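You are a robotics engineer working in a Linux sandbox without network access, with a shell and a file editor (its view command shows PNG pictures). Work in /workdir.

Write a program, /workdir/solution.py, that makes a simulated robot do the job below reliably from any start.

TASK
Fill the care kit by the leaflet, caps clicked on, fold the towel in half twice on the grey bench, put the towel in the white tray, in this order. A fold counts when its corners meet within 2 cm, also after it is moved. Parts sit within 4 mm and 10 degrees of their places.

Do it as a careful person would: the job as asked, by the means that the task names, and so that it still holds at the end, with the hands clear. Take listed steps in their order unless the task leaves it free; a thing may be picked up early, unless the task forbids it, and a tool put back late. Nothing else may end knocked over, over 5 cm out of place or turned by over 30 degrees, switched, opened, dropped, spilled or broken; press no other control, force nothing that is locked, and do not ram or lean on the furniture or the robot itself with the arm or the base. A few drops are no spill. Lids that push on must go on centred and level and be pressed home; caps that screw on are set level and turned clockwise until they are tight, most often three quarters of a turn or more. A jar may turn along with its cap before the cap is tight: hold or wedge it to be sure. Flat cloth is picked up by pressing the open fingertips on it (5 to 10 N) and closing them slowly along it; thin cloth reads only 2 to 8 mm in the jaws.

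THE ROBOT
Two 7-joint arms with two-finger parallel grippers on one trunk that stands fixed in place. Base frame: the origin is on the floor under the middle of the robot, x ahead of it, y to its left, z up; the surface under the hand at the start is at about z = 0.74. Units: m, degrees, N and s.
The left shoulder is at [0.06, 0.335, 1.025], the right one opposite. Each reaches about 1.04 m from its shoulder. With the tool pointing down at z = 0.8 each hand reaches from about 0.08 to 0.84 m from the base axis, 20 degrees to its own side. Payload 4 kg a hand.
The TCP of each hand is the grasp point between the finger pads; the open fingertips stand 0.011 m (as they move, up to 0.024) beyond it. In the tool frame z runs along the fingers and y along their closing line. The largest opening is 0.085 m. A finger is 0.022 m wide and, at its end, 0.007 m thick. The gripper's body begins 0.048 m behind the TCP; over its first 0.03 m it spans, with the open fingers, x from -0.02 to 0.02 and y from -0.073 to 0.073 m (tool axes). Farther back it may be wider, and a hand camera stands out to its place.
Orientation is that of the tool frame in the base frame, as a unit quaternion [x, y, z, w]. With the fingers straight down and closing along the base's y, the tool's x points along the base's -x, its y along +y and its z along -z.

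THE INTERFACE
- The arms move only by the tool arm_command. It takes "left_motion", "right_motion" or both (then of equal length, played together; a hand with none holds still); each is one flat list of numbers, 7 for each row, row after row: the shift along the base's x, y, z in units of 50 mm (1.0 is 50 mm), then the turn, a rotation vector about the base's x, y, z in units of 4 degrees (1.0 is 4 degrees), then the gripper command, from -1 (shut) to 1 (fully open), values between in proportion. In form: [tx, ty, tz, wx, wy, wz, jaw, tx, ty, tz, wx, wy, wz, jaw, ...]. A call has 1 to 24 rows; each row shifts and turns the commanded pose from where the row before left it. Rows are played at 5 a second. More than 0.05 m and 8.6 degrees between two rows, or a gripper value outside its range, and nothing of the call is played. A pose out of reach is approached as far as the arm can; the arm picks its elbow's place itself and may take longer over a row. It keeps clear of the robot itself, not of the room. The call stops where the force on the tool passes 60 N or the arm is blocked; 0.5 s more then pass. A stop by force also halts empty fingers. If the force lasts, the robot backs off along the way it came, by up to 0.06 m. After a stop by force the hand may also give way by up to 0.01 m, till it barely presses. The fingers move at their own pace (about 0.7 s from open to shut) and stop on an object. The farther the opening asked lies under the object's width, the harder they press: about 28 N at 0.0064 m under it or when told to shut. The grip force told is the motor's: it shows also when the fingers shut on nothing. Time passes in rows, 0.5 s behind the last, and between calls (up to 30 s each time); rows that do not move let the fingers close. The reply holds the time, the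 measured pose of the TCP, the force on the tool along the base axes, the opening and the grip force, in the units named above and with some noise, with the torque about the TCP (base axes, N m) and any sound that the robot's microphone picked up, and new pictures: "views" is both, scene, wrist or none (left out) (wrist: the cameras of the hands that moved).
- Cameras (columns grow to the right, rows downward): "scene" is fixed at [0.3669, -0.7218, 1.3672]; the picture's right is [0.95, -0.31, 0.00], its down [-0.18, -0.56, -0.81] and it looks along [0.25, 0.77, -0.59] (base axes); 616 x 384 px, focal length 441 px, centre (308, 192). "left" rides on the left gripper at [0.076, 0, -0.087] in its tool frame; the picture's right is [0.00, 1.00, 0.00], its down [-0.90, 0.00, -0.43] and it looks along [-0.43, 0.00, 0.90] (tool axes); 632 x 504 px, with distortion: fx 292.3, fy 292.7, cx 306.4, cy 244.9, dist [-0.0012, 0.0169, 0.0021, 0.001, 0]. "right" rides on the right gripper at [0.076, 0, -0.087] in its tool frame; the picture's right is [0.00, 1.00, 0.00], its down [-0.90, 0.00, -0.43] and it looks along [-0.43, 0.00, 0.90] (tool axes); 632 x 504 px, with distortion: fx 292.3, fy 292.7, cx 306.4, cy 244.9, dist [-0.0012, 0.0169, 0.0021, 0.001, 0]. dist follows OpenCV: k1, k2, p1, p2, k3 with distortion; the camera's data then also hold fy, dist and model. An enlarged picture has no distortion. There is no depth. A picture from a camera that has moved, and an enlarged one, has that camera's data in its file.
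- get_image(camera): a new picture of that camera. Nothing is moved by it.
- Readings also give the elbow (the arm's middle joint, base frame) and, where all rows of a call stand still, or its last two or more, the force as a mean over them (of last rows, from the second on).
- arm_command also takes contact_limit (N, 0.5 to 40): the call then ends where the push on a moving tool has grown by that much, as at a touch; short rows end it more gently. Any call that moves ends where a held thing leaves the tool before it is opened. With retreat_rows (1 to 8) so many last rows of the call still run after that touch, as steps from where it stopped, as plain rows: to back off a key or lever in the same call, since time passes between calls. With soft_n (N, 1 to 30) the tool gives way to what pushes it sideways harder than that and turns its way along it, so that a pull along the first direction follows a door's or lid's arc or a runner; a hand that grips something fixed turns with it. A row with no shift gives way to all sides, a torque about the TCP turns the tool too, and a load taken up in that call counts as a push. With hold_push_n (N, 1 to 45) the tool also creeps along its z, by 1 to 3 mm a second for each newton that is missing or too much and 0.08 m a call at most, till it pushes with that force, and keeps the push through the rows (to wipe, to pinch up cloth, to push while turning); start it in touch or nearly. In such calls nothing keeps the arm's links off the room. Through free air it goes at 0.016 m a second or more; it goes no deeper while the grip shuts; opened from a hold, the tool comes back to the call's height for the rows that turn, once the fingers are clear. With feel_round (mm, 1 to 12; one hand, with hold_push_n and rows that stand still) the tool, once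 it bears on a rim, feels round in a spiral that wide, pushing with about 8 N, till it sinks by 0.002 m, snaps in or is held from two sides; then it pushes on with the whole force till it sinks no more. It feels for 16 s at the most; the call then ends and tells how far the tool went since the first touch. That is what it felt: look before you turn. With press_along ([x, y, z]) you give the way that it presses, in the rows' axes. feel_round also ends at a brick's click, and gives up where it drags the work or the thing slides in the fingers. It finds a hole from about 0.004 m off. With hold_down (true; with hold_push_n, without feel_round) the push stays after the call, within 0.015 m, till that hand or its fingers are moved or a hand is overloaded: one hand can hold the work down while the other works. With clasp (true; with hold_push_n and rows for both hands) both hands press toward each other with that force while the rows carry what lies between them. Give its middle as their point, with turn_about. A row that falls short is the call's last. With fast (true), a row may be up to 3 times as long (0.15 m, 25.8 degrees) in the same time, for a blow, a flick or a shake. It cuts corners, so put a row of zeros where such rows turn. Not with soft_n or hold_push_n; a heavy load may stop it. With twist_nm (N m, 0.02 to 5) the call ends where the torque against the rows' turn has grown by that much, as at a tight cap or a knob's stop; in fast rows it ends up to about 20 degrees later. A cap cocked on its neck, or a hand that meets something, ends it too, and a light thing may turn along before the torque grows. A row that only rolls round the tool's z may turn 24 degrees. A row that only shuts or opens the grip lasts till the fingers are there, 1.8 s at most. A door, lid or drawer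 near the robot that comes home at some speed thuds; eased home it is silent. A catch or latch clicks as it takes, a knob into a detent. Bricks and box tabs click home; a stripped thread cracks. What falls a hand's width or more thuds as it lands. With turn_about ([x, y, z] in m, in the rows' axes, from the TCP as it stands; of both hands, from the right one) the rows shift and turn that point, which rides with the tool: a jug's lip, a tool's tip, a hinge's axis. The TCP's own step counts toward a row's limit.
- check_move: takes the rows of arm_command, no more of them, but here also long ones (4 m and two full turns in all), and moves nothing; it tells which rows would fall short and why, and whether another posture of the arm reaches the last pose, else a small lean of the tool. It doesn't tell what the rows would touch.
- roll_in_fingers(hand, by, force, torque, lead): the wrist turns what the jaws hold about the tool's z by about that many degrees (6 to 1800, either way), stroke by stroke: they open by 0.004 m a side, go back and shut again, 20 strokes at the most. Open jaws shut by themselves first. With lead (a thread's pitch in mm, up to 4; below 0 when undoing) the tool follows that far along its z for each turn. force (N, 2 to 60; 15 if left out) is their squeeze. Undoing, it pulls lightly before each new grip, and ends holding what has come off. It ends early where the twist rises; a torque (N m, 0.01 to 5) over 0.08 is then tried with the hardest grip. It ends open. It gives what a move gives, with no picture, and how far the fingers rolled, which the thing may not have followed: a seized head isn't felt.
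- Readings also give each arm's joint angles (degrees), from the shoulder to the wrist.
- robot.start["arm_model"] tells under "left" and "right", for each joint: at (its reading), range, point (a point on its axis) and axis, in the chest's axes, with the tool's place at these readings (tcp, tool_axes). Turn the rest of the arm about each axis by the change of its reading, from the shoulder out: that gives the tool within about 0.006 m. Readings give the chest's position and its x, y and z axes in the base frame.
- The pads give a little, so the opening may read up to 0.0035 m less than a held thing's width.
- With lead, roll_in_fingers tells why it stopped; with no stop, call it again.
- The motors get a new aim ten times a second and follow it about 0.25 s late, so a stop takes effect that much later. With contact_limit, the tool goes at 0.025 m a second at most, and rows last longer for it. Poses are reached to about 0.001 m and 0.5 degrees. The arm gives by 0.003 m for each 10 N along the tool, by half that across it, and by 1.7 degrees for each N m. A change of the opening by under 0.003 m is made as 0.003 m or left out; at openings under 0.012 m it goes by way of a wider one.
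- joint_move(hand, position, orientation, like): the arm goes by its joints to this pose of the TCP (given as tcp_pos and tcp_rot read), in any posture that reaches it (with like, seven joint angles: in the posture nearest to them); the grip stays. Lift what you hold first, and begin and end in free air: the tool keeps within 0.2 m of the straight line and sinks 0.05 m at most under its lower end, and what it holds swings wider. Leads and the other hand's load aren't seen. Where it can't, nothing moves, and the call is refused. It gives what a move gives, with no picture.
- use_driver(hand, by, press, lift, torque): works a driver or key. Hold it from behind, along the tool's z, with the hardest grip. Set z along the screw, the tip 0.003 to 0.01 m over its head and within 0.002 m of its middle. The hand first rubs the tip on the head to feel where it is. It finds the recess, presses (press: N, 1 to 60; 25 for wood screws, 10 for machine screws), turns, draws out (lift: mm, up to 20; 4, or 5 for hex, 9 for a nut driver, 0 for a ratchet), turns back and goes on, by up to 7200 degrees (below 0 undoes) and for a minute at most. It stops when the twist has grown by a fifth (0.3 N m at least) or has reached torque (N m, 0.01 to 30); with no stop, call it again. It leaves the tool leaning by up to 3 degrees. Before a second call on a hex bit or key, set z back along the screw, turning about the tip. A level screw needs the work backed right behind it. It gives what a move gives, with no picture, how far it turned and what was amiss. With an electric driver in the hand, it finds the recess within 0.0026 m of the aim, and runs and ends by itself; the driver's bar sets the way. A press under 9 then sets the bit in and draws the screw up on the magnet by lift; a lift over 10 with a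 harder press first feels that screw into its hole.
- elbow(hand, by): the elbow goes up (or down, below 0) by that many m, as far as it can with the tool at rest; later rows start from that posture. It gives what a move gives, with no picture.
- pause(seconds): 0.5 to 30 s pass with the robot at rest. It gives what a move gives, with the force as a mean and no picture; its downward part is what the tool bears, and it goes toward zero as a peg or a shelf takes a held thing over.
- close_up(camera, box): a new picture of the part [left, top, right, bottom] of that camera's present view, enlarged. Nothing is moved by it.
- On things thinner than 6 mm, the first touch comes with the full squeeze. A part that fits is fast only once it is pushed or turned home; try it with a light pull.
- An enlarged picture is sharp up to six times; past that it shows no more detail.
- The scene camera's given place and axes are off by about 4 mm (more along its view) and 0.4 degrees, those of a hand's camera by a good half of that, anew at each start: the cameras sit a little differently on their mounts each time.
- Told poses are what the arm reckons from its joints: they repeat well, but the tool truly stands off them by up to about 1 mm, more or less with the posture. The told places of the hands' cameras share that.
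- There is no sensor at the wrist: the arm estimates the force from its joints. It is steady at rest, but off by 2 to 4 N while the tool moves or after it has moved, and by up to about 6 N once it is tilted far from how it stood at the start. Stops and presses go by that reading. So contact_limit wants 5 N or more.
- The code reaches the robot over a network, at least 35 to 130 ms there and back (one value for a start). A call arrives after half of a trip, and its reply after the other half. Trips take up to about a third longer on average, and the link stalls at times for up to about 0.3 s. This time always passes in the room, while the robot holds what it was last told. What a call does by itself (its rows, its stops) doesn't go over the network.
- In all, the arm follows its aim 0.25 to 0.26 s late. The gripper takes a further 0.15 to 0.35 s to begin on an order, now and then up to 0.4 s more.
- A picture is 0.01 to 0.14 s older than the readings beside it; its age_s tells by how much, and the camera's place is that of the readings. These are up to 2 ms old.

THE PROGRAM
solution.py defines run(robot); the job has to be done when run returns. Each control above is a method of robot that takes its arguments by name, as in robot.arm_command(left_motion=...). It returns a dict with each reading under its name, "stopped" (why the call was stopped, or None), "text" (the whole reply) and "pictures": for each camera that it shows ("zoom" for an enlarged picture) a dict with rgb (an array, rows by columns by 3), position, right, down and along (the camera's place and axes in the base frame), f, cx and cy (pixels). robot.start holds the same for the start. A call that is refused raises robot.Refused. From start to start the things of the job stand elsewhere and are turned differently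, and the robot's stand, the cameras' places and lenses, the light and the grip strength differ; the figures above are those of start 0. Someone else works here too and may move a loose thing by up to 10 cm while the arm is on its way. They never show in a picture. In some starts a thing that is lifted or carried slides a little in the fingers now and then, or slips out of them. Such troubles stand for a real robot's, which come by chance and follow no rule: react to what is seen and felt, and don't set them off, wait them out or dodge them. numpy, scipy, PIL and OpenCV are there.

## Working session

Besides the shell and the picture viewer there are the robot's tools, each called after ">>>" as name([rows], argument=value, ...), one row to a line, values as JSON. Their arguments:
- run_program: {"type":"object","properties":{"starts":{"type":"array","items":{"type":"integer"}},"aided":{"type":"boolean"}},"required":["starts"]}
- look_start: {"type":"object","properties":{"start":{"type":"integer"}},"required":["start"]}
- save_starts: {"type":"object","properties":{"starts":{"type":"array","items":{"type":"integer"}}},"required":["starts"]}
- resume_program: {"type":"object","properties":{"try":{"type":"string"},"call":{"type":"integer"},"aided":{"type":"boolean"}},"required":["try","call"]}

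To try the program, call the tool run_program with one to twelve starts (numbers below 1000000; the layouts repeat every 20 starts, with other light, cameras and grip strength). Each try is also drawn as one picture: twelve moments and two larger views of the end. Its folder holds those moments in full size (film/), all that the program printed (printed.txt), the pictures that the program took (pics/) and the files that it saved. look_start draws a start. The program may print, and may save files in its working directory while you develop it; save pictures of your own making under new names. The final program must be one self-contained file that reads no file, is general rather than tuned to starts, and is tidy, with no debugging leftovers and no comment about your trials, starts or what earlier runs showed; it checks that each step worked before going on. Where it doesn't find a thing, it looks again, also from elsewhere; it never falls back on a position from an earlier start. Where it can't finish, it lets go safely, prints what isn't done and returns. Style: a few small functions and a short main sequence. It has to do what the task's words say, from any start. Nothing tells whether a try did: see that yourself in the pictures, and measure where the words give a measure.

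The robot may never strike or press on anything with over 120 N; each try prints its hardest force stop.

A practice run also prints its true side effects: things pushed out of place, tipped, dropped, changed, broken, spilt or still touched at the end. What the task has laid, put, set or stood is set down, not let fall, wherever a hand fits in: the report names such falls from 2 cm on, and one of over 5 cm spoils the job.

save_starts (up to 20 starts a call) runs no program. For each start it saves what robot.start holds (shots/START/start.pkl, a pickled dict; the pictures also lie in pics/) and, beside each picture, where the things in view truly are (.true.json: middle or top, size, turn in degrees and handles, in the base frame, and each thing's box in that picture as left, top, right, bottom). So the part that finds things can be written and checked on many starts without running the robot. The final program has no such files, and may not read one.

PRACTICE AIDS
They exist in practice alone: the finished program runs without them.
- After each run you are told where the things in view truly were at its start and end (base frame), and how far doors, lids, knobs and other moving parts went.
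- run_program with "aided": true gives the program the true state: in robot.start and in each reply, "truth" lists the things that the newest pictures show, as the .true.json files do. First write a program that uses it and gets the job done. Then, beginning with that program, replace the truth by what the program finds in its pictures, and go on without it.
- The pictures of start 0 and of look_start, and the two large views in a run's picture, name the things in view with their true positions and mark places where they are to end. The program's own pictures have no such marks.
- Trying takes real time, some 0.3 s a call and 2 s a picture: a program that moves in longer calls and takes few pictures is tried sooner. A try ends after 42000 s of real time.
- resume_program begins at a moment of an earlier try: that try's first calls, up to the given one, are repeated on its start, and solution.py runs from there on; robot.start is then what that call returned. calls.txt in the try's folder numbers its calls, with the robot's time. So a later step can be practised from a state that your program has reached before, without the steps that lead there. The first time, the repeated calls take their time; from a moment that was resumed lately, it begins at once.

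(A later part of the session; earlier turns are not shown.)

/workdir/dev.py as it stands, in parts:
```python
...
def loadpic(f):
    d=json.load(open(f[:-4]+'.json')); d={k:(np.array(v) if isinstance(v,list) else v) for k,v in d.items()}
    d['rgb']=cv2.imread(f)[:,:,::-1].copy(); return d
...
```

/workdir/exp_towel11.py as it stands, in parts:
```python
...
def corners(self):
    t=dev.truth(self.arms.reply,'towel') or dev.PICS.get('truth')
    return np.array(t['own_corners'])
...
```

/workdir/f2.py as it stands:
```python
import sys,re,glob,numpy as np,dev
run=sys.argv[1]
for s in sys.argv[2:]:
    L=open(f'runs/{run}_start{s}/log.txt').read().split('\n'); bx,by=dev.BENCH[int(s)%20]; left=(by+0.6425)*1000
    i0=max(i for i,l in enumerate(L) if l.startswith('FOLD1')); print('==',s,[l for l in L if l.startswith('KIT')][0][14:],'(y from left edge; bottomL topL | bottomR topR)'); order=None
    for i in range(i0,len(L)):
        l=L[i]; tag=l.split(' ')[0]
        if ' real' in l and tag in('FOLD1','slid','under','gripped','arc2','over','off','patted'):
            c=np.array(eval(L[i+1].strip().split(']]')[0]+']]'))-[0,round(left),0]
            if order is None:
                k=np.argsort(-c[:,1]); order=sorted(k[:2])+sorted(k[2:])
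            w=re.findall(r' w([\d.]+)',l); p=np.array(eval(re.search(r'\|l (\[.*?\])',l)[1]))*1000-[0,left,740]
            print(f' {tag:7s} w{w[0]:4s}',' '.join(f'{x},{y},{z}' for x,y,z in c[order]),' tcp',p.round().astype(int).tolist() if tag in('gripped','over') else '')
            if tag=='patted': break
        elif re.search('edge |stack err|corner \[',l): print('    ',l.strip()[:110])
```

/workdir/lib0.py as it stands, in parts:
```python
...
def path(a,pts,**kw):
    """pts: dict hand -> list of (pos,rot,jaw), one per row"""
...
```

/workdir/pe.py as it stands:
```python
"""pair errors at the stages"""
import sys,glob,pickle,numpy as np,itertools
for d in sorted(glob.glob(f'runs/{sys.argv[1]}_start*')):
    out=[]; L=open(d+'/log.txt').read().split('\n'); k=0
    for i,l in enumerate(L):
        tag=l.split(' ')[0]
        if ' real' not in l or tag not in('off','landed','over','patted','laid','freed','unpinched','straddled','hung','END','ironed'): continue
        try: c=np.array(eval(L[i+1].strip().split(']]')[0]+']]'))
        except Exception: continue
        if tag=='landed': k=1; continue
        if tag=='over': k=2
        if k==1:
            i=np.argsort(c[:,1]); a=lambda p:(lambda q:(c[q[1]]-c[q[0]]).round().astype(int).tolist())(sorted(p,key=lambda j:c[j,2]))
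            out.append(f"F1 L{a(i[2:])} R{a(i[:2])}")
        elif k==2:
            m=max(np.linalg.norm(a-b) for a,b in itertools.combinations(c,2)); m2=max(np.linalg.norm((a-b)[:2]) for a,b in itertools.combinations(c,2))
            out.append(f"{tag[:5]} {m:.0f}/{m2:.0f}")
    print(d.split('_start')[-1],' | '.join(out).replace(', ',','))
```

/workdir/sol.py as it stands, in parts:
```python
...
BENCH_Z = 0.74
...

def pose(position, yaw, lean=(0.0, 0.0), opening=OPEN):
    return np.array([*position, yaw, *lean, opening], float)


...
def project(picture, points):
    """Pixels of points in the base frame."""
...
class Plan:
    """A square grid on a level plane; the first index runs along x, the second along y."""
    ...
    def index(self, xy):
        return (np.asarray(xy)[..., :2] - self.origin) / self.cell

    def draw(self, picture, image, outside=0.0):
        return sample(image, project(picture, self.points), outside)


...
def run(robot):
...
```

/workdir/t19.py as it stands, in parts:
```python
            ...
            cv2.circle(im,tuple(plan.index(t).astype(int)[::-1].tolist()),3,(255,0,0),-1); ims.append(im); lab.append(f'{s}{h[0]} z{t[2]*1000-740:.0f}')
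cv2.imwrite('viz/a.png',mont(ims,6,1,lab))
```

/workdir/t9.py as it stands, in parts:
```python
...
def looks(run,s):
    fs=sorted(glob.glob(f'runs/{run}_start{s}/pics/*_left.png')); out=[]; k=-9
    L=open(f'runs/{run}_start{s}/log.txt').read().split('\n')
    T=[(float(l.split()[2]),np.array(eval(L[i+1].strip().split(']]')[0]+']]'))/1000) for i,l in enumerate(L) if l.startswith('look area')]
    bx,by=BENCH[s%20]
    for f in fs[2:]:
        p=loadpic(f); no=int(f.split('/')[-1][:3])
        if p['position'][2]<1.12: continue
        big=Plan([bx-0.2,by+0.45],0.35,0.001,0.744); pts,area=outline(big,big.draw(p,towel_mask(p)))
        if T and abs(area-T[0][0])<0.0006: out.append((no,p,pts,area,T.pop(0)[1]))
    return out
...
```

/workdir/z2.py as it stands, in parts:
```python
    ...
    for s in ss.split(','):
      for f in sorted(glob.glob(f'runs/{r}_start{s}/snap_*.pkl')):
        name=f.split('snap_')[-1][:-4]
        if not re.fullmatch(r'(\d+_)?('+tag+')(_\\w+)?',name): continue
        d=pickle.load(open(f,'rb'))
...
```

```bash
cd /workdir; python3 pe.py 045; python3 pe.py 048; python3 f2.py 049 123 125 128 2>/dev/null| cut -c1-200; sed -n '/def bring_out/,$p' old_src11/d_fold.py
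```

```text
40 F1 L[-12,-5,3] R[0,-3,1] | over 37/22 | off 19/15 | laid 14/13 | off 23/18 | END 23/18
41 F1 L[-11,-19,3] R[1,-1,1] | over 40/25 | off 24/16 | laid 19/16 | off 24/18 | END 24/18
42 F1 L[-10,-7,13] R[-2,9,0] | over 39/26 | off 29/21 | laid 94/90 | off 102/102 | END 102/102
43 F1 L[-5,-3,13] R[1,1,2] | over 43/29 | off 24/17 | laid 9/8 | off 23/18 | END 23/18
45 
48 
50 
53 F1 L[-25,1,7] R[6,0,0] | over 43/34 | off 34/32 | END 95/51
57 F1 L[-1,3,7] R[-9,7,0] | over 40/28 | off 27/22 | laid 24/24 | off 28/27 | END 28/27
58 
67 F1 L[-10,-7,3] R[-3,1,9] | over 49/30 | off 27/23 | END 20/18
72 
100 
101 
103 F1 L[11,2,6] R[10,1,2] | over 42/20 | off 26/25
105 
106 
107 
108 F1 L[-4,11,2] R[2,0,2] | over 35/18 | off 10/9 | laid 40/36 | off 28/28 | END 28/28
110 F1 L[5,-4,4] R[-3,1,3] | over 29/10 | off 23/7 | laid 54/54 | off 71/70 | END 71/70
111 
112 
115 F1 L[0,-13,9] R[16,0,2] | over 44/21 | off 23/12
119 
== 123 (0.07, True, True) (y from left edge; bottomL topL | bottomR topR)
 FOLD1   w84.7 443,-30,3 431,-19,1 411,-314,11 409,-310,1  tcp 
     corner [([431.0, 287.0], 89, 0.98)]
 slid    w84.7 445,18,-5 433,26,-11 432,-268,10 429,-264,1  tcp 
     edge 0.0 overhang 0.018
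 under   w70.7 447,19,0 436,29,-4 431,-268,10 429,-264,1  tcp 
 gripped w2.8  444,18,3 435,29,1 431,-268,10 429,-264,1  tcp [501, 29, 10]
 arc2    w2.4  470,-176,97 453,-184,113 431,-268,10 429,-264,1  tcp 
     corner [([430.0, 36.0], 90, 0.93)]
     stack err [[1, 1], [3, -3]]
 arc2    w2.4  460,-253,49 443,-258,65 430,-268,9 429,-265,1  tcp 
     corner [([441.0, 37.0], 122, 0.0)]
     stack err [[13, 2], [14, -1]]
 over    w2.4  461,-260,15 449,-269,18 429,-266,9 428,-262,1  tcp [512, -254, 31]
 off     w18.5 460,-263,12 448,-271,10 428,-266,7 428,-262,1  tcp 
     corner [([429.0, 40.0], 106, 0.31), ([454.0, 32.0], 135, 0.0)]
 patted  w85.1 461,-261,9 447,-272,6 428,-266,8 427,-262,1  tcp 
== 125 (0.07, False, False) (y from left edge; bottomL topL | bottomR topR)
 FOLD1   w85.1 342,-43,2 321,-22,2 304,-313,9 309,-315,1  tcp 
     corner [([321.0, 283.0], 90, 0.98)]
 slid    w85.1 339,7,1 322,25,-14 320,-263,9 325,-265,1  tcp 
     edge 0.0 overhang 0.018
 under   w70.7 341,6,2 325,30,-4 320,-263,9 325,-265,1  tcp 
 gripped w2.9  342,6,3 326,31,3 320,-263,9 325,-265,1  tcp [390, 28, 10]
 arc2    w2.6  344,-161,111 339,-176,131 319,-259,9 323,-260,1  tcp 
     corner [([317.0, 46.0], 84, 0.72)]
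     stack err [[-4, 3], [0, 2]]
 arc2    w2.6  341,-229,54 337,-252,67 318,-259,9 323,-260,1  tcp 
     corner [([316.0, 72.0], 118, 0.01), ([333.0, 45.0], 106, 0.36)]
     stack err [[12, 2], [17, 1]]
 over    w2.6  356,-244,11 348,-265,20 318,-259,9 323,-260,1  tcp [403, -246, 32]
 off     w17.9 355,-246,12 340,-269,6 318,-259,9 323,-260,1  tcp 
     corner [([319.0, 49.0], 111, 0.17), ([344.0, 35.0], 145, 0.0)]
 patted  w85.1 355,-247,11 340,-269,4 317,-259,7 323,-261,1  tcp 
== 128 (0.055, False, True) (y from left edge; bottomL topL | bottomR topR)
 FOLD1   w85.2 329,-32,1 329,-32,3 296,-321,6 301,-323,6  tcp 
     corner [([329.0, 276.0], 89, 0.98)]
 slid    w85.2 332,14,-23 329,27,-7 329,-263,6 333,-264,6  tcp 
     edge 0.0 overhang 0.021
 under   w70.9 339,19,-15 330,25,0 329,-263,6 333,-264,6  tcp 
 gripped w2.9  334,29,-1 326,26,3 329,-263,6 333,-264,6  tcp [384, 30, 10]
 arc2    w2.3  333,-139,134 336,-176,121 330,-263,6 334,-264,6  tcp 
     corner [([328.0, 41.0], 83, 0.87)]
     stack err [[-4, 2], [0, 1]]
 arc2    w2.3  333,-234,79 339,-255,55 330,-263,6 334,-264,6  tcp 
     corner [([328.0, 41.0], 87, 0.84)]
     stack err [[-4, 2], [0, 1]]
 over    w2.3  334,-246,32 333,-264,11 330,-261,5 335,-262,4  tcp [385, -251, 30]
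 off     w17.9 332,-255,22 328,-265,5 329,-261,3 334,-263,3  tcp 
     corner [([328.0, 40.0], 92, 0.98)]
 patted  w85.2 332,-255,20 328,-265,5 329,-261,2 334,-262,3  tcp 
    def bring_out(self):
        """While the right hand holds the near right corner, push the left end far out over the bench's edge, where a hem unrolls,
        draw it back and wipe the near edge taut. Returns the x of that edge if the left corner then sticks out as it should."""
        here, x = self.arms.pose["right"], max(0.31, self.front + 0.06)
        held = fingertip(here)[:2]
        points = self.shape_below(held + [0.03, 0.19], 0.33)
        end = points[(points @ (X - Y)).argmin()]
        angle = np.clip(bearing(end - held + AHEAD * X) - 90, -25, 25)
        pad = Corner("left", end, angle).point(0.06, 0.085)
        offset = to_frame(np.r_[held, angle], pad)
        print("   end", (end * 1000).round().tolist(), round(angle), (offset * 1000).round().tolist())
        if offset[1] < 0.085:
            raise Spoilt("the near edge is too short")
        out, back = [{"right": easy_face_pose("right", place, 0.022, 0.0), "left": pad_pose(place + offset, 1)} for place in
                     np.array([(x + AHEAD, self.left - 0.015 - offset[1]), (x + AHEAD, self.left + OVERHANG + DEPTH - TOWEL_SIDE)])]
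        wiped = dict(back, left=pad_pose(np.array([x + AHEAD + offset[0] + 0.014, self.left + 0.004]), 1))
        self.push([{"right": here, "left": pad_pose(pad, 1, angle)}, out, back, wiped], 5.0)
        points = self.shape_below(np.array([x + 0.02, self.left - 0.01]), 0.24)
        edge = points[np.abs(points[:, 1] - self.left + 0.012) < 0.008, 0].min(initial=9.0)
        overhang = points[np.abs(points[:, 0] - edge - AHEAD) < 0.008, 1].max(initial=-9.0) - self.left
        print("   edge", round(edge - x, 3), "overhang", round(overhang, 3))
        return edge if 0.012 < overhang < 0.04 and abs(edge - x) < 0.04 else None

    def take_edge(self, right):
        """Take the near corners by their faces, the right one first, and lift the towel."""
        arms, hold = self.arms, Faces()
        self.take_right(self.find(right, 0.03))
        self.note("right off")
        for _ in range(3):
            x = self.bring_out()
            if x and self.take_left(x + AHEAD, 1):
                break
        else:
            raise Spoilt("the left corner does not come out")
        self.note("left off")
        ends = [fingertip(arms.pose[h])[:2] for h in HANDS]
        centre, angle, top = np.mean(ends, axis=0), bearing(ends[0] - ends[1]), np.array([self.front + 0.08, self.spot[1]])
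        self.carry({h: changed(arms.pose[h], 0.015 * UP) for h in HANDS}, hold.poses(centre, angle, 0.04, 0.0))
        self.note("held")
        self.carry(*[hold.poses(centre + share * (top - centre), angle + share * (90 - angle), up, turned)
                     for share, up, turned in ((0.3, 0.16, 0.8), (1.0, hold.length + 0.047, 1.0))], speed=0.04)
        return hold

    def first_fold(self, hold):
        """Draw the towel onto the bench and lay its far edge, which the hands hold, onto the near one. If its corners
        are not clean, it is laid back. The hands stop short by what the corners creep on when they are let go."""
        arms, radius = self.arms, TOWEL_SIDE / 2 - AHEAD
        self.comb(hold)
        near = {h: fingertip(arms.pose[h])[:2] + (0.045 - hold.length) * X + SIDE[h] * 0.02 * Y for h in HANDS}
        uneven = (hold.span + 0.005 + 2 * DEPTH - TOWEL_SIDE) / 2

        def arc(turn):
            left, right = near["left"] + 0.01 * X, near["right"] + 0.001 * X
            along, ahead = unit(left - right), AHEAD + radius * (1 + heading(turn)[0])
            return hold.poses((left + right) / 2 - ahead * across(along) + uneven * along, bearing(along),
                              0.011 + 0.7 * radius * heading(turn)[1], np.interp(turn, [8, 45, 75, 170], [1.5, 1.0, 1.0, 0.0]))

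        for turns, reach in (((45, 60, 75, 90, 105), 0.09), ((120, 140), 0.04)):
            self.carry(*map(arc, turns), rest=1, views="wrist")
            self.note("arc")
            seen = {h: outermost(self.shape(arms.seen(h), near[h], 0.16)[0], Corner(h, near[h], 0.0), reach) for h in HANDS}
            near = {h: place for h, (place, _) in seen.items()}
            self.note("near", seen)
        if max(gap for _, gap in seen.values()) > 0.013 or not 0.272 < np.linalg.norm(near["left"] - near["right"]) < 0.31 \
                or abs(uneven) > 0.008:
            self.carry(*map(arc, (120, 90, 60, 45, 25, 8)), speed=0.03)
            raise Spoilt("the corners are not clean")
        self.carry(arc(155), arc(168), arc(180), speed=0.012, rest=1)
        self.note("landed")
        self.withdraw(SIDE)

    def second_fold(self, ahead=0.032):
        """Push the left end over the bench's edge, grip it there and lay it onto the right end. Returns the corners' place."""
        arms = self.arms
        points, area = self.look(self.spot - 0.075 * X, 0.3)
        corners = quad(points)
        self.note("FOLD1")
        print("quad", (corners * 1000).round().tolist(), np.round(cv2.minAreaRect((points * 1000).astype(np.float32))[1]), round(area, 4))
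        angle = bearing(corners[0] - corners[1]) - 90
        end = self.take_layers(Corner("left", self.find(Corner("left", corners[0], angle), 0.03).place, angle), 2, OVERHANG, ahead)
        self.note("left off")
        start, near = fingertip(arms.pose["left"])[:2], end - (TOWEL_SIDE - 0.008) * Y

        def arc(turn):
            angle = bearing(end - near) - 90
            goal = Corner("right", near, angle).point(ahead, end[1] - start[1])
            return {"left": face_pose("left", start + (goal - start) * (1 - heading(turn)[0]) / 2, 0.014 + 0.105 * heading(turn)[1],
                                      angle * turn / 180, 0.0, np.clip(90 - turn, -40, FLAT))}

        for turns, reach in ((range(15, 106, 15), 0.06), ((120, 135, 150), 0.03)):
            self.carry(*map(arc, turns), rest=1, views="wrist")
            self.note("arc2")
            seen = tip_near(self.shape(arms.seen("left"), near, 0.16)[0], near, unit(X + Y), reach)
            near = seen.place + [0.002, 0.003] if seen else near
            self.note("stack", near)
        self.carry(arc(165), arc(180), speed=0.012, rest=1)
        self.note("over")
        self.withdraw({"left": -1.0})
        return near

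    def pick_folded(self, near):
        """Turn the folded towel's corners out over the left edge, and take them with the left hand."""
        corners = self.find(Corner("right", near, 0.0), 0.03)
        self.note("FOLD2")
        self.take_layers(Corner("left", corners.place, corners.angle + 90), 4, 0.037, AHEAD)
        self.note("left off")

    def hand_over(self):
        """Lift the folded towel, and pass it to the right hand, which takes it just below the left one."""
        arms = self.arms
        start, top = fingertip(arms.pose["left"])[:2], np.array([max(0.4, self.front + 0.12), self.left - 0.22])
        self.carry(*[{"left": face_pose("left", start + share * (top - start), up, 0.0, 0.0, tilt, roll)}
                     for share, up, tilt, roll in ((0.0, 0.02, FLAT, 0), (0.1, 0.08, 60, 20), (0.35, 0.19, 45, 70), (1.0, 0.29, 45, 90))], speed=0.03)
        grip = face_pose("right", top, 0.29, 0.0, 0.0, 45, 90)
        grip = changed(grip, rotation(grip).apply([0.017, 0.0, STACK_GRIP[1] - AHEAD]))
        arms.go("right", changed(grip, rotation(grip).apply(-0.07 * UP), opening=0.07), step=0.05)
        self.note("offered")
        arms.go("right", changed(grip, opening=0.07), step=0.02, rest=1)
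        arms.go("right", grip, rest=1)
        self.note("both")
        if arms.width("right") < THICKNESS[4][0]:
            self.let_go(["right"], 0.07)
            raise Spoilt("the right hand did not get all layers")
        self.let_go(["left"], 0.03)
        arms.go("left", changed(arms.pose["left"], 0.08 * np.r_[Y, 0.0]))
        self.note("passed")

    def lay_in(self, tray):
        """Lay the towel that hangs in the right hand into the tray's empty part, the hand clear of the foam's side."""
        arms, centre = self.arms, from_frame(tray, POCKET)
        easy = easy_yaw("right", centre)
        ways = [laying_way(centre, easy - 157 + wrap(tray[2] + side - easy + 157)) for side in (0, 90, -90)]

        def strain(way):
            poses = [goal["right"] for goal in way]
            return max(abs(stretch("right", p) - 0.48) for p in poses) + max(abs(p[3] - easy) for p in poses) / 1500

        print("ways", [round(strain(way), 2) for way in ways])
        way = next((way for way in sorted(ways, key=strain) if arms.reaches(*way) or print("   way", arms.checked[:300])), None)
        if way is None:
            raise Spoilt("the tray is out of reach")
        self.carry(way[0], speed=0.03, rest=2)
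        self.note("overtray")
        self.carry(*way[1:], speed=0.018, rest=1)
        self.note("laid")
        self.withdraw({"right": -1.0}, 0.045, 0.01)
```

```bash
cd /workdir; cat > pv.py <<'E'
"""pv.py ncols width half 'RUN_s1,s2:tagregex:cam:which' : plan views round corners. which: lowL/lowR (bottom corners by side), stack (mean of right ones), mean, hiL"""
import sys,glob,pickle,re,numpy as np,cv2
from sol import *
cols,W,half=int(sys.argv[1]),int(sys.argv[2]),float(sys.argv[3]); tiles=[]
for a in sys.argv[4:]:
    run,tag,cams,which,*lim=a.split(':'); r,ss=run.split('_')
    for s in ss.split(','):
        fs=[f for f in sorted(glob.glob(f'runs/{r}_start{s}/snap_*.pkl')) if re.fullmatch(r'(\d+_)?('+tag+')',f.split('snap_')[-1][:-4])]
        if lim: fs=[fs[int(k)] for k in lim[0].split(',') if -len(fs)<=int(k)<len(fs)]
        for f in fs:
            d=pickle.load(open(f,'rb')); c=d['corners']
            for cam,w in zip(cams.split(','),which.split(',')):
                p=d['zoom'].get(cam) or d['wide'].get(cam)
                if p is None: continue
                low=c[np.argsort(c[:,2])[:2]]; low=low[np.argsort(-low[:,1])]; byy=c[np.argsort(-c[:,1])]
                ctr={'lowL':low[0],'lowR':low[1],'L':byy[:2].mean(0),'R':byy[2:].mean(0),'mean':c.mean(0),'sq':c.mean(0)+[.07,.07,0]}[w]
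                plan=Plan(ctr,half,2*half/W,BENCH_Z+0.003); im=plan.draw(p,p['rgb'])[::-1,::-1,::-1][:W,:W].copy()
                for j,k in enumerate(c):
                    pp=p['position']; g=pp+(k-pp)*(plan.z-pp[2])/(k[2]-pp[2]); i,jj=plan.size-1-plan.index(g)
                    if abs(i)<5000 and abs(jj)<5000: cv2.circle(im,(int(jj),int(i)),2,[(0,0,255),(0,255,0),(255,0,0),(255,0,255)][j],-1)
                t=f"{s} {f.split('snap_')[-1][:-4]} {cam[0]}"; cv2.putText(im,t,(3,12),0,0.42,(0,0,0),3); cv2.putText(im,t,(3,12),0,0.42,(255,255,255),1); tiles.append(im)
while len(tiles)%cols: tiles.append(tiles[0]*0)
cv2.imwrite('viz/a.png',np.vstack([np.hstack(tiles[i:i+cols]) for i in range(0,len(tiles),cols)])); print(len(tiles))
E
python3 pv.py 8 220 0.075 '049_120,121,122,123,124,125,126,127,128,130,133,138:arc:left,right:lowL,lowR:0'
```

```text
24
```

View /workdir/viz/a.png

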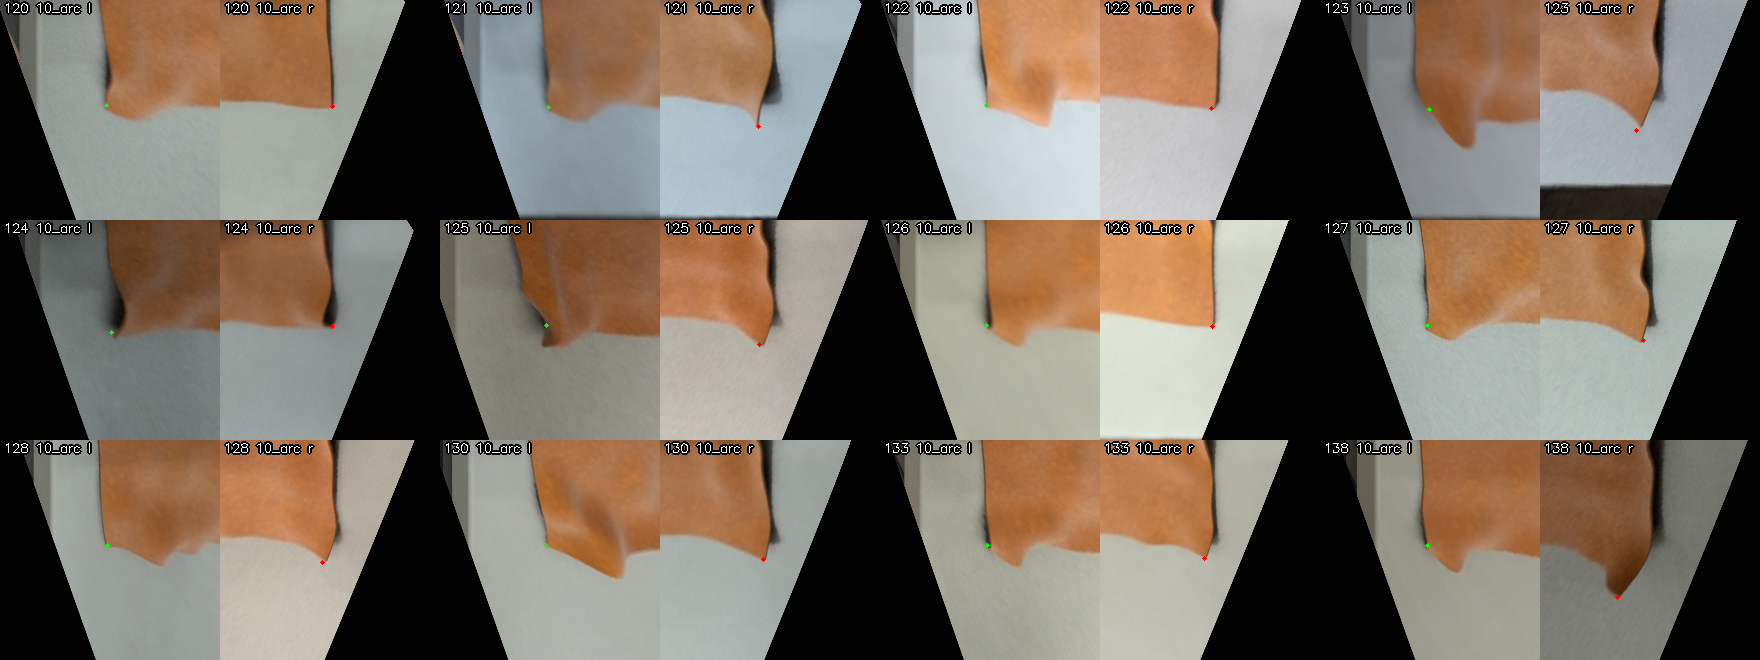

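```bash
cd /workdir; ls runs/049_start120/pics | head -40; sed -n 1,30p runs/049_start120/calls.txt | cut -c1-150; for s in 120 121 122 123 124 125 126 127 128 130 133 138; do grep -A1 -m3 -E "^(pressed|shut|lifted)" runs/049_start$s/log.txt | grep -A1 -E "^(shut)" | tr '\n' ' ' | sed 's/stop=None//; s/F\[[^]]*\]//g' | cut -c20-230; grep -m1 span runs/049_start$s/log.txt; done
```

```text
000_left.json
000_left.png
000_right.json
000_right.png
000_scene.json
000_scene.png
001_right.json
001_right.png
002_right.json
002_right.png
004_right.json
004_right.png
005_right.json
005_right.png
006_right.json
006_right.png
008_right.json
008_right.png
009_left.json
009_left.png
011_left.json
011_left.png
012_left.json
012_left.png
013_left.json
013_left.png
015_left.json
015_left.png
016_left.json
016_left.png
016_right.json
016_right.png
018_left.json
018_left.png
018_right.json
018_right.png
022_left.json
022_left.png
022_right.json
022_right.png
1 3.4 s arm_command
2 6.8 s arm_command
3 10.2 s arm_command
4 11.8 s arm_command
5 13.5 s arm_command
6 16.7 s arm_command
7 22.4 s arm_command
8 25.2 s arm_command
9 27.2 s arm_command
10 30.2 s arm_command
11 33.2 s arm_command
12 36.7 s arm_command
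13 38.2 s arm_command
14 38.4 s check_move
15 43.4 s arm_command
16 44.8 s arm_command
17 46.5 s arm_command
18 47.8 s arm_command
19 50.6 s arm_command
20 52.4 s arm_command
21 55.8 s arm_command
22 55.9 s close_up
23 59.1 s arm_command
24 60.7 s arm_command
25 66.1 s arm_command
26 68.0 s arm_command
27 70.0 s arm_command
28 72.0 s arm_command
29 73.4 s arm_command
30 78.0 s arm_command
al113  |l [0.658, 0.209, 0.766]  w3.5 |r [0.676, 0.108, 0.768]  w2.6       [[692, 149, 4], [668, 194, 1], [529, 181, 1], [552, 92, 1]] 0.26 0.815 
span 0.152
al130  |l [0.53, 0.123, 0.768]  w2.8 |r [0.589, 0.016, 0.768]  w3.2       [[583, 26, 1], [566, 97, 1], [413, 60, 2], [461, -18, 1]] 0.26 0.819 
span 0.182
al131  |l [0.591, 0.108, 0.766]  w8.8 |r [0.61, -0.004, 0.766]  w3.5       [[600, -1, 1], [593, 108, 3], [460, 93, 2], [477, 1, 1]] 0.26 0.808 
span 0.216
al120  |l [0.66, 0.12, 0.768]  w2.8 |r [0.688, 0.026, 0.767]  w3.8       [[688, 20, 12], [667, 111, 1], [527, 83, 1], [565, -4, 1]] 0.26 0.81 
span 0.164
al125  |l [0.529, 0.125, 0.767]  w3.6 |r [0.584, 0.018, 0.767]  w2.7       [[585, 14, 2], [566, 92, 1], [416, 62, 2], [463, -17, 1]] 0.26 0.818 
span 0.183
al179  |l [0.511, 0.09, 0.768]  w3.8 |r [0.567, -0.009, 0.769]  w3.5       [[566, -9, 12], [529, 78, 1], [396, 36, 1], [441, -40, 1]] 0.25 0.809 
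span 0.17
al113  |l [0.554, 0.285, 0.767]  w7.2 |r [0.597, 0.168, 0.767]  w2.0       [[615, 174, 19], [564, 258, 1], [433, 236, 2], [469, 168, 1]] 0.26 0.816 
span 0.181
al134  |l [0.597, 0.069, 0.766]  w3.2 |r [0.63, -0.035, 0.767]  w6.0       [[633, -45, 10], [616, 64, 4], [468, 39, 1], [492, -47, 1]] 0.26 0.812 
span 0.171
al142  |l [0.442, 0.077, 0.769]  w3.2 |r [0.499, -0.007, 0.767]  w7.2       [[499, -5, 13], [472, 78, 8], [321, 21, 2], [375, -55, 1]] 0.26 0.803 
span 0.155
al112  |l [0.426, 0.022, 0.768]  w7.2 |r [0.495, -0.071, 0.768]  w4.0       [[491, -66, 13], [429, 24, 1], [315, -54, 1], [374, -125, 1]] 0.25 0.814 
span 0.172
al143  |l [0.578, 0.089, 0.766]  w2.9 |r [0.618, -0.019, 0.768]  w3.6       [[620, -27, 10], [588, 67, 1], [448, 35, 1], [487, -47, 1]] 0.27 0.817 
span 0.184
al118  |l [0.485, 0.262, 0.767]  w3.6 |r [0.519, 0.139, 0.769]  w4.3       [[518, 144, 14], [496, 227, 1], [358, 210, 2], [390, 127, 1]] 0.25 0.819 
span 0.19
```

```bash
cd /workdir; python3 - <<'E'
import cv2,glob,numpy as np,dev,re
from sol import *
tiles=[]
for s in (120,123,125,130):
    d=f'runs/049_start{s}'; L=open(d+'/log.txt').read().split('\n'); i=[k for k,l in enumerate(L) if l.startswith('look')][0]
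    c=np.array(eval(L[i+1].strip().split(']]')[0]+']]'))/1000+[0,0,.74]
    fs=sorted(glob.glob(d+'/pics/*_left.png')); n=[f for f in fs if os.path.exists(f.replace('left','right'))] if (os:=__import__('os')) else 0
    f=[x for x in n if '000_' not in x and int(x.split('/')[-1][:3])>14][0]
    for g in (f,f.replace('left','right')):
        p=dev.loadpic(g); u=project(p,c[:2].mean(0)); im=p['rgb'][:,:,::-1].copy()
        x0=int(np.clip(u[0]-170,0,632-340)); y0=int(np.clip(u[1]-140,0,504-280)); im=cv2.resize(im[y0:y0+280,x0:x0+340],None,fx=1.4,fy=1.4,interpolation=cv2.INTER_CUBIC)
        for j,(a,b) in enumerate(project(p,c)): cv2.circle(im,(int((a-x0)*1.4),int((b-y0)*1.4)),3,[(0,0,255),(0,255,0),(255,0,0),(255,0,255)][j],-1)
        cv2.putText(im,f'{s} {g[-13:]}',(3,14),0,.5,(0,0,0),1); tiles.append(im)
cv2.imwrite('viz/a.png',np.vstack([np.hstack(tiles[:4]),np.hstack(tiles[4:])]))
E
```

```text
(no output)
```

View /workdir/viz/a.png

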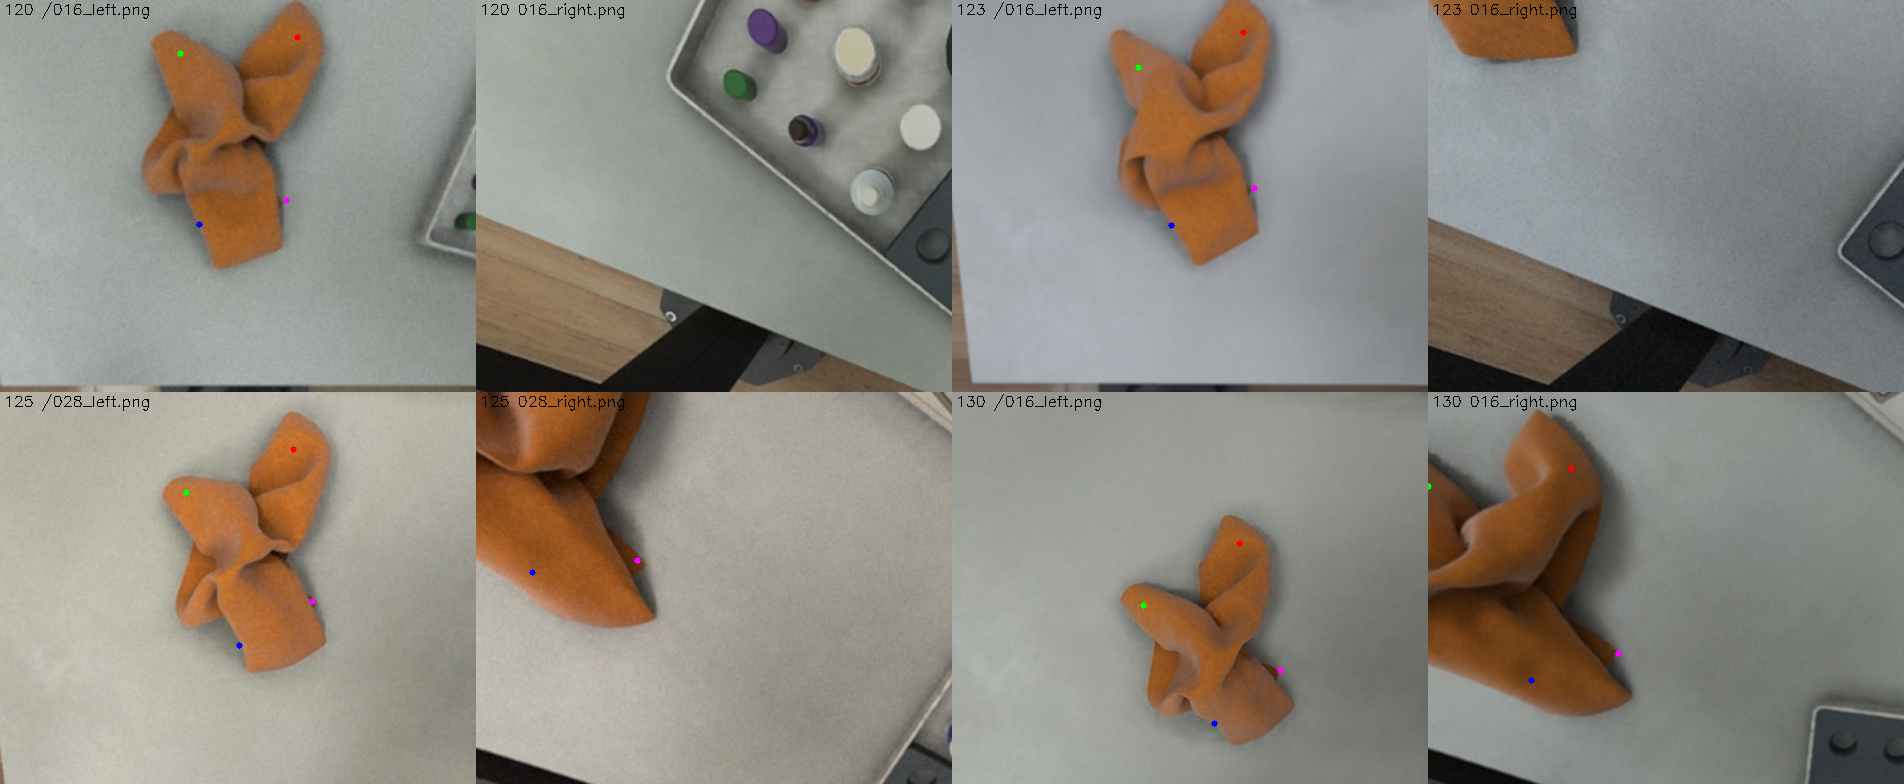

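```bash
cd /workdir; ls runs/049_start123 | grep snap | tr '\n' ' '; echo; for s in 123 125 138; do echo == $s; awk '/Beginning anew/{f=1} f' runs/049_start$s/log.txt | grep -v "^ *\[\[" | sed 's/stop=None//; s/F\[[^]]*\]//g' | cut -c1-170 | head -34; done; python3 z2.py 6 300 '049_123,125,138:1[3-9]_look|1[3-9]_find|2[01]_find:left:w'
```

```text
snap_00_look.pkl snap_01_lifted.pkl snap_02_look.pkl snap_03_find.pkl snap_04_flank.pkl snap_05_flank.pkl snap_06_find.pkl snap_07_find.pkl snap_08_gripped.pkl snap_09_lifted.pkl snap_10_arc.pkl snap_11_arc.pkl snap_12_look.pkl snap_13_find.pkl snap_14_flank.pkl snap_15_flank.pkl snap_16_find.pkl snap_17_find.pkl snap_18_gripped.pkl snap_19_lifted.pkl snap_20_arc.pkl snap_21_arc.pkl snap_22_off.pkl snap_23_FOLD1.pkl snap_24_find.pkl snap_25_find.pkl snap_26_gripped.pkl snap_27_arc2.pkl snap_28_arc2.pkl snap_29_over.pkl snap_30_off.pkl snap_31_find.pkl snap_32_FOLD2.pkl snap_33_patted.pkl snap_34_straddled.pkl snap_35_hung.pkl snap_36_overtray.pkl snap_37_laid.pkl snap_38_freed.pkl snap_39_unpinched.pkl snap_40_patted.pkl snap_41_END.pkl 
== 123
Beginning anew: the corners are not clean
look area 0.0849 t170.2 real988  |l [0.53, 0.058, 1.092]  w85.1 |r [0.479, -0.262, 1.02]  w82.9
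[([391.0, -23.0], 78, 0.67), ([680.0, -82.0], 87, 0.83), ([740.0, 203.0], 90, 0.98), ([463.0, 259.0], 97, 0.11), ([447.0, 246.0], 96, 0.12)]
find       t172.3 real992  |l [0.414, -0.061, 0.891]  w85.1 |r [0.478, -0.262, 1.02]  w82.9
   corner [([392.0, -22.0], 79, 0.73)]
flank      t185.2 real1048  |l [0.464, 0.002, 0.859]  w2.4 |r [0.432, -0.109, 0.82]  w72.1
flank      t187.0 real1059  |l [0.464, 0.002, 0.859]  w2.4 |r [0.392, -0.086, 0.838]  w72.1
   flank [-15.0, -3.0, 37.0] 0.3
   flank err [1, -2, 0]
rightgrip  t193.4 real1095  |l [0.464, 0.002, 0.859]  w2.4 |r [0.415, -0.041, 0.833]  w1.8
    right off [[-28, 1, -23]]
find       t201.6 real1150  |l [0.476, 0.181, 0.892]  w85.1 |r [0.412, -0.013, 0.778]  w1.8
   corner [([431.0, 220.0], 94, 0.16)]
slid       t210.0 real1209  |l [0.489, 0.289, 0.832]  w85.1 |r [0.457, 0.056, 0.778]  w1.8
find       t211.2 real1217  |l [0.449, 0.248, 0.891]  w85.1 |r [0.457, 0.056, 0.778]  w1.8
   edge -0.008 overhang 0.018
under      t218.7 real1257  |l [0.45, 0.316, 0.778]  w70.0 |r [0.457, 0.056, 0.778]  w1.8
gripped    t223.3 real1286  |l [0.45, 0.335, 0.749]  w2.1 |r [0.457, 0.056, 0.778]  w1.8
    left off [[-15, 0, -14]]
held       t225.8 real1303  |l [0.448, 0.33, 0.796]  w1.8 |r [0.458, 0.054, 0.796]  w1.8
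lifted     t229.8 real1339  |l [0.429, 0.279, 1.069]  w1.8 |r [0.429, -0.002, 1.068]  w1.8
span 0.246
drawn      t240.7 real1409  |l [0.64, 0.282, 0.808]  w1.8 |r [0.64, -0.004, 0.809]  w1.8
arc        t243.7 real1430  |l [0.54, 0.276, 0.848]  w1.8 |r [0.531, -0.01, 0.847]  w1.8
   near err [([1, -1], 'z', 3, 'gap', 1), ([7, -3], 'z', 1, 'gap', 0)] 293
arc        t246.2 real1451  |l [0.496, 0.274, 0.822]  w1.8 |r [0.472, -0.008, 0.822]  w1.8
   near err [([2, -1], 'z', 3, 'gap', 1), ([6, -3], 'z', 1, 'gap', 0)] 294
landed     t248.9 real1475  |l [0.468, 0.275, 0.768]  w1.8 |r [0.442, -0.005, 0.768]  w1.8
off        t253.4 real1496  |l [0.471, 0.304, 0.858]  w17.5 |r [0.438, -0.033, 0.858]  w18.5
untwist right [-39.2, 77.2, -106.8, 117.0, -111.4, -53.4, 93.8]
   now [-33.0, 24.2, -8.0, 80.7, 3.4, 75.2, 49.9] 263.2
FOLD1      t265.7 real1513  |l [0.395, 0.14, 1.093]  w84.7 |r [0.48, -0.55, 1.02]  w85.1
quad [[434.0, 284.0], [412.0, -9.0], [578.0, 282.0], [552.0, -20.0]] [307. 156.] 0.0438
find       t269.1 real1519  |l [0.451, 0.21, 0.892]  w84.7 |r [0.48, -0.55, 1.02]  w85.1
== 125
Beginning anew: the corners are not clean
untwist right [-31.2, 68.2, -83.0, 73.5, -150.0, -70.2, 19.1]
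   now [-2.8, 18.3, -16.3, 90.2, 5.3, 72.0, 10.7] 198.9
look area 0.0832 t202.8 real1018  |l [0.507, 0.025, 1.09]  w85.1 |r [0.48, -0.297, 1.02]  w85.1
[([341.0, -44.0], 74, 0.5), ([626.0, -78.0], 89, 0.95), ([671.0, 206.0], 91, 0.99), ([378.0, 231.0], 95, 0.87)]
find       t204.9 real1022  |l [0.365, -0.079, 0.89]  w85.1 |r [0.48, -0.296, 1.02]  w85.1
   corner [([342.0, -43.0], 78, 0.65)]
flank      t217.5 real1072  |l [0.416, -0.011, 0.86]  w2.6 |r [0.394, -0.126, 0.819]  w71.0
flank      t219.1 real1087  |l [0.416, -0.011, 0.86]  w2.6 |r [0.352, -0.108, 0.84]  w71.0
   flank [-8.0, -11.0, 37.0] 0.0
   flank err [-1, -2, -2]
rightgrip  t225.3 real1121  |l [0.416, -0.011, 0.86]  w2.6 |r [0.374, -0.066, 0.833]  w1.6
    right off [[-27, 6, -24]]
find       t233.5 real1173  |l [0.4, 0.161, 0.891]  w85.1 |r [0.362, -0.032, 0.779]  w1.6
   corner [([355.0, 190.0], 92, 0.82)]
slid       t242.1 real1234  |l [0.417, 0.29, 0.832]  w85.1 |r [0.382, 0.056, 0.78]  w1.6
find       t243.2 real1243  |l [0.376, 0.25, 0.891]  w85.1 |r [0.382, 0.056, 0.78]  w1.6
   edge 0.0 overhang 0.015
under      t250.7 real1282  |l [0.385, 0.318, 0.778]  w70.4 |r [0.382, 0.056, 0.78]  w1.6
gripped    t255.3 real1312  |l [0.385, 0.336, 0.749]  w1.9 |r [0.382, 0.056, 0.78]  w1.6
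    left off [[-12, 0, 0]]
held       t257.5 real1328  |l [0.385, 0.332, 0.796]  w1.9 |r [0.382, 0.054, 0.797]  w1.6
lifted     t261.5 real1359  |l [0.282, 0.28, 1.068]  w1.9 |r [0.281, -0.002, 1.07]  w1.6
span 0.251
drawn      t274.6 real1444  |l [0.539, 0.284, 0.809]  w1.9 |r [0.54, -0.008, 0.807]  w1.6
arc        t277.7 real1466  |l [0.439, 0.281, 0.848]  w1.9 |r [0.431, -0.009, 0.846]  w1.6
   near err [([2, -1], 'z', 2, 'gap', 2), ([4, -3], 'z', 1, 'gap', 1)] 295
arc        t280.1 real1486  |l [0.387, 0.278, 0.822]  w1.9 |r [0.369, -0.011, 0.82]  w1.6
   near err [([2, -2], 'z', 2, 'gap', 3), ([2, -3], 'z', 1, 'gap', 0)] 294
landed     t282.8 real1506  |l [0.358, 0.279, 0.768]  w1.9 |r [0.338, -0.007, 0.766]  w1.6
off        t287.2 real1524  |l [0.359, 0.307, 0.857]  w18.2 |r [0.336, -0.036, 0.856]  w18.2
untwist right [-40.9, 74.3, -112.3, 132.6, -107.4, -50.6, 76.8]
   now [-32.2, 24.2, -6.8, 80.6, 3.0, 75.4, 50.3] 296.3
FOLD1      t299.5 real1542  |l [0.294, 0.14, 1.092]  w85.1 |r [0.48, -0.55, 1.02]  w84.8
== 138
Beginning anew: the corners are not clean
look area 0.0854 t172.6 real973  |l [0.484, 0.21, 1.09]  w84.0 |r [0.481, -0.252, 1.019]  w85.2
[([360.0, 131.0], 87, 0.89), ([647.0, 92.0], 85, 0.85), ([692.0, 379.0], 92, 0.96), ([400.0, 419.0], 80, 0.3)]
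find       t174.7 real976  |l [0.384, 0.097, 0.89]  w84.0 |r [0.481, -0.252, 1.019]  w85.2
   corner [([363.0, 131.0], 89, 0.91)]
flank      t187.6 real1032  |l [0.433, 0.168, 0.859]  w2.9 |r [0.419, 0.053, 0.82]  w70.3
flank      t189.2 real1046  |l [0.433, 0.168, 0.859]  w2.9 |r [0.375, 0.068, 0.838]  w70.3
   flank [2.0, -18.0, 41.0] 0.1
   flank err [6, -6, 0]
rightgrip  t195.8 real1089  |l [0.433, 0.168, 0.859]  w2.9 |r [0.408, 0.105, 0.836]  w1.9
    right off [[-37, -1, -23]]
find       t203.9 real1147  |l [0.42, 0.344, 0.891]  w85.2 |r [0.384, 0.143, 0.777]  w1.9
   corner []
Beginning anew: a corner is not where it should be
untwist right [-16.8, 70.0, -100.4, 117.9, -95.1, -47.5, 65.4]
   now [-0.2, 18.5, -14.5, 89.9, 4.6, 72.0, 10.1] 215.8
look area 0.0656 t217.6 real1179  |l [0.484, 0.208, 1.091]  w85.2 |r [0.48, -0.25, 1.02]  w85.2
Not done: fold the towel twice, put the towel in the tray (dev time limit).
12
```

View /workdir/viz/a.png

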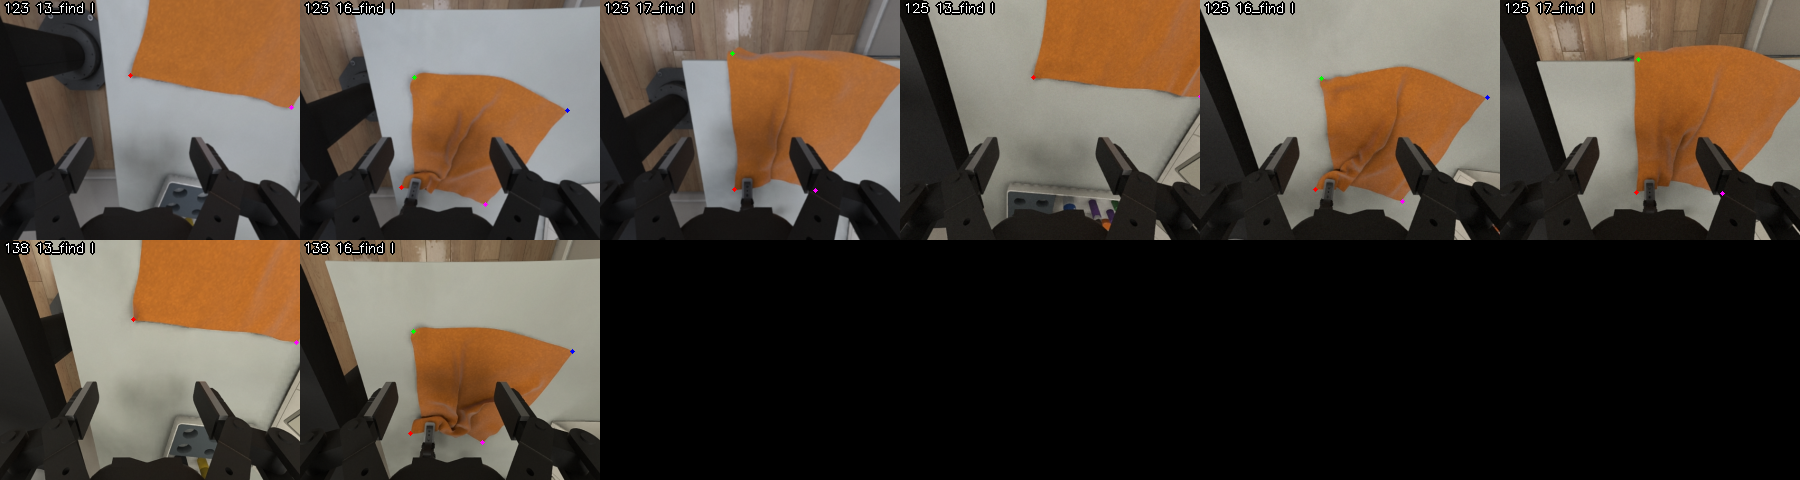

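```bash
cd /workdir; python3 pv.py 6 300 0.05 '049_121,123,124,125,126,128,130,133,122:find:left:R:-1' '049_121,123,124,125,126,128,130,133,122:find:left:L:-3'
```

```text
18
```

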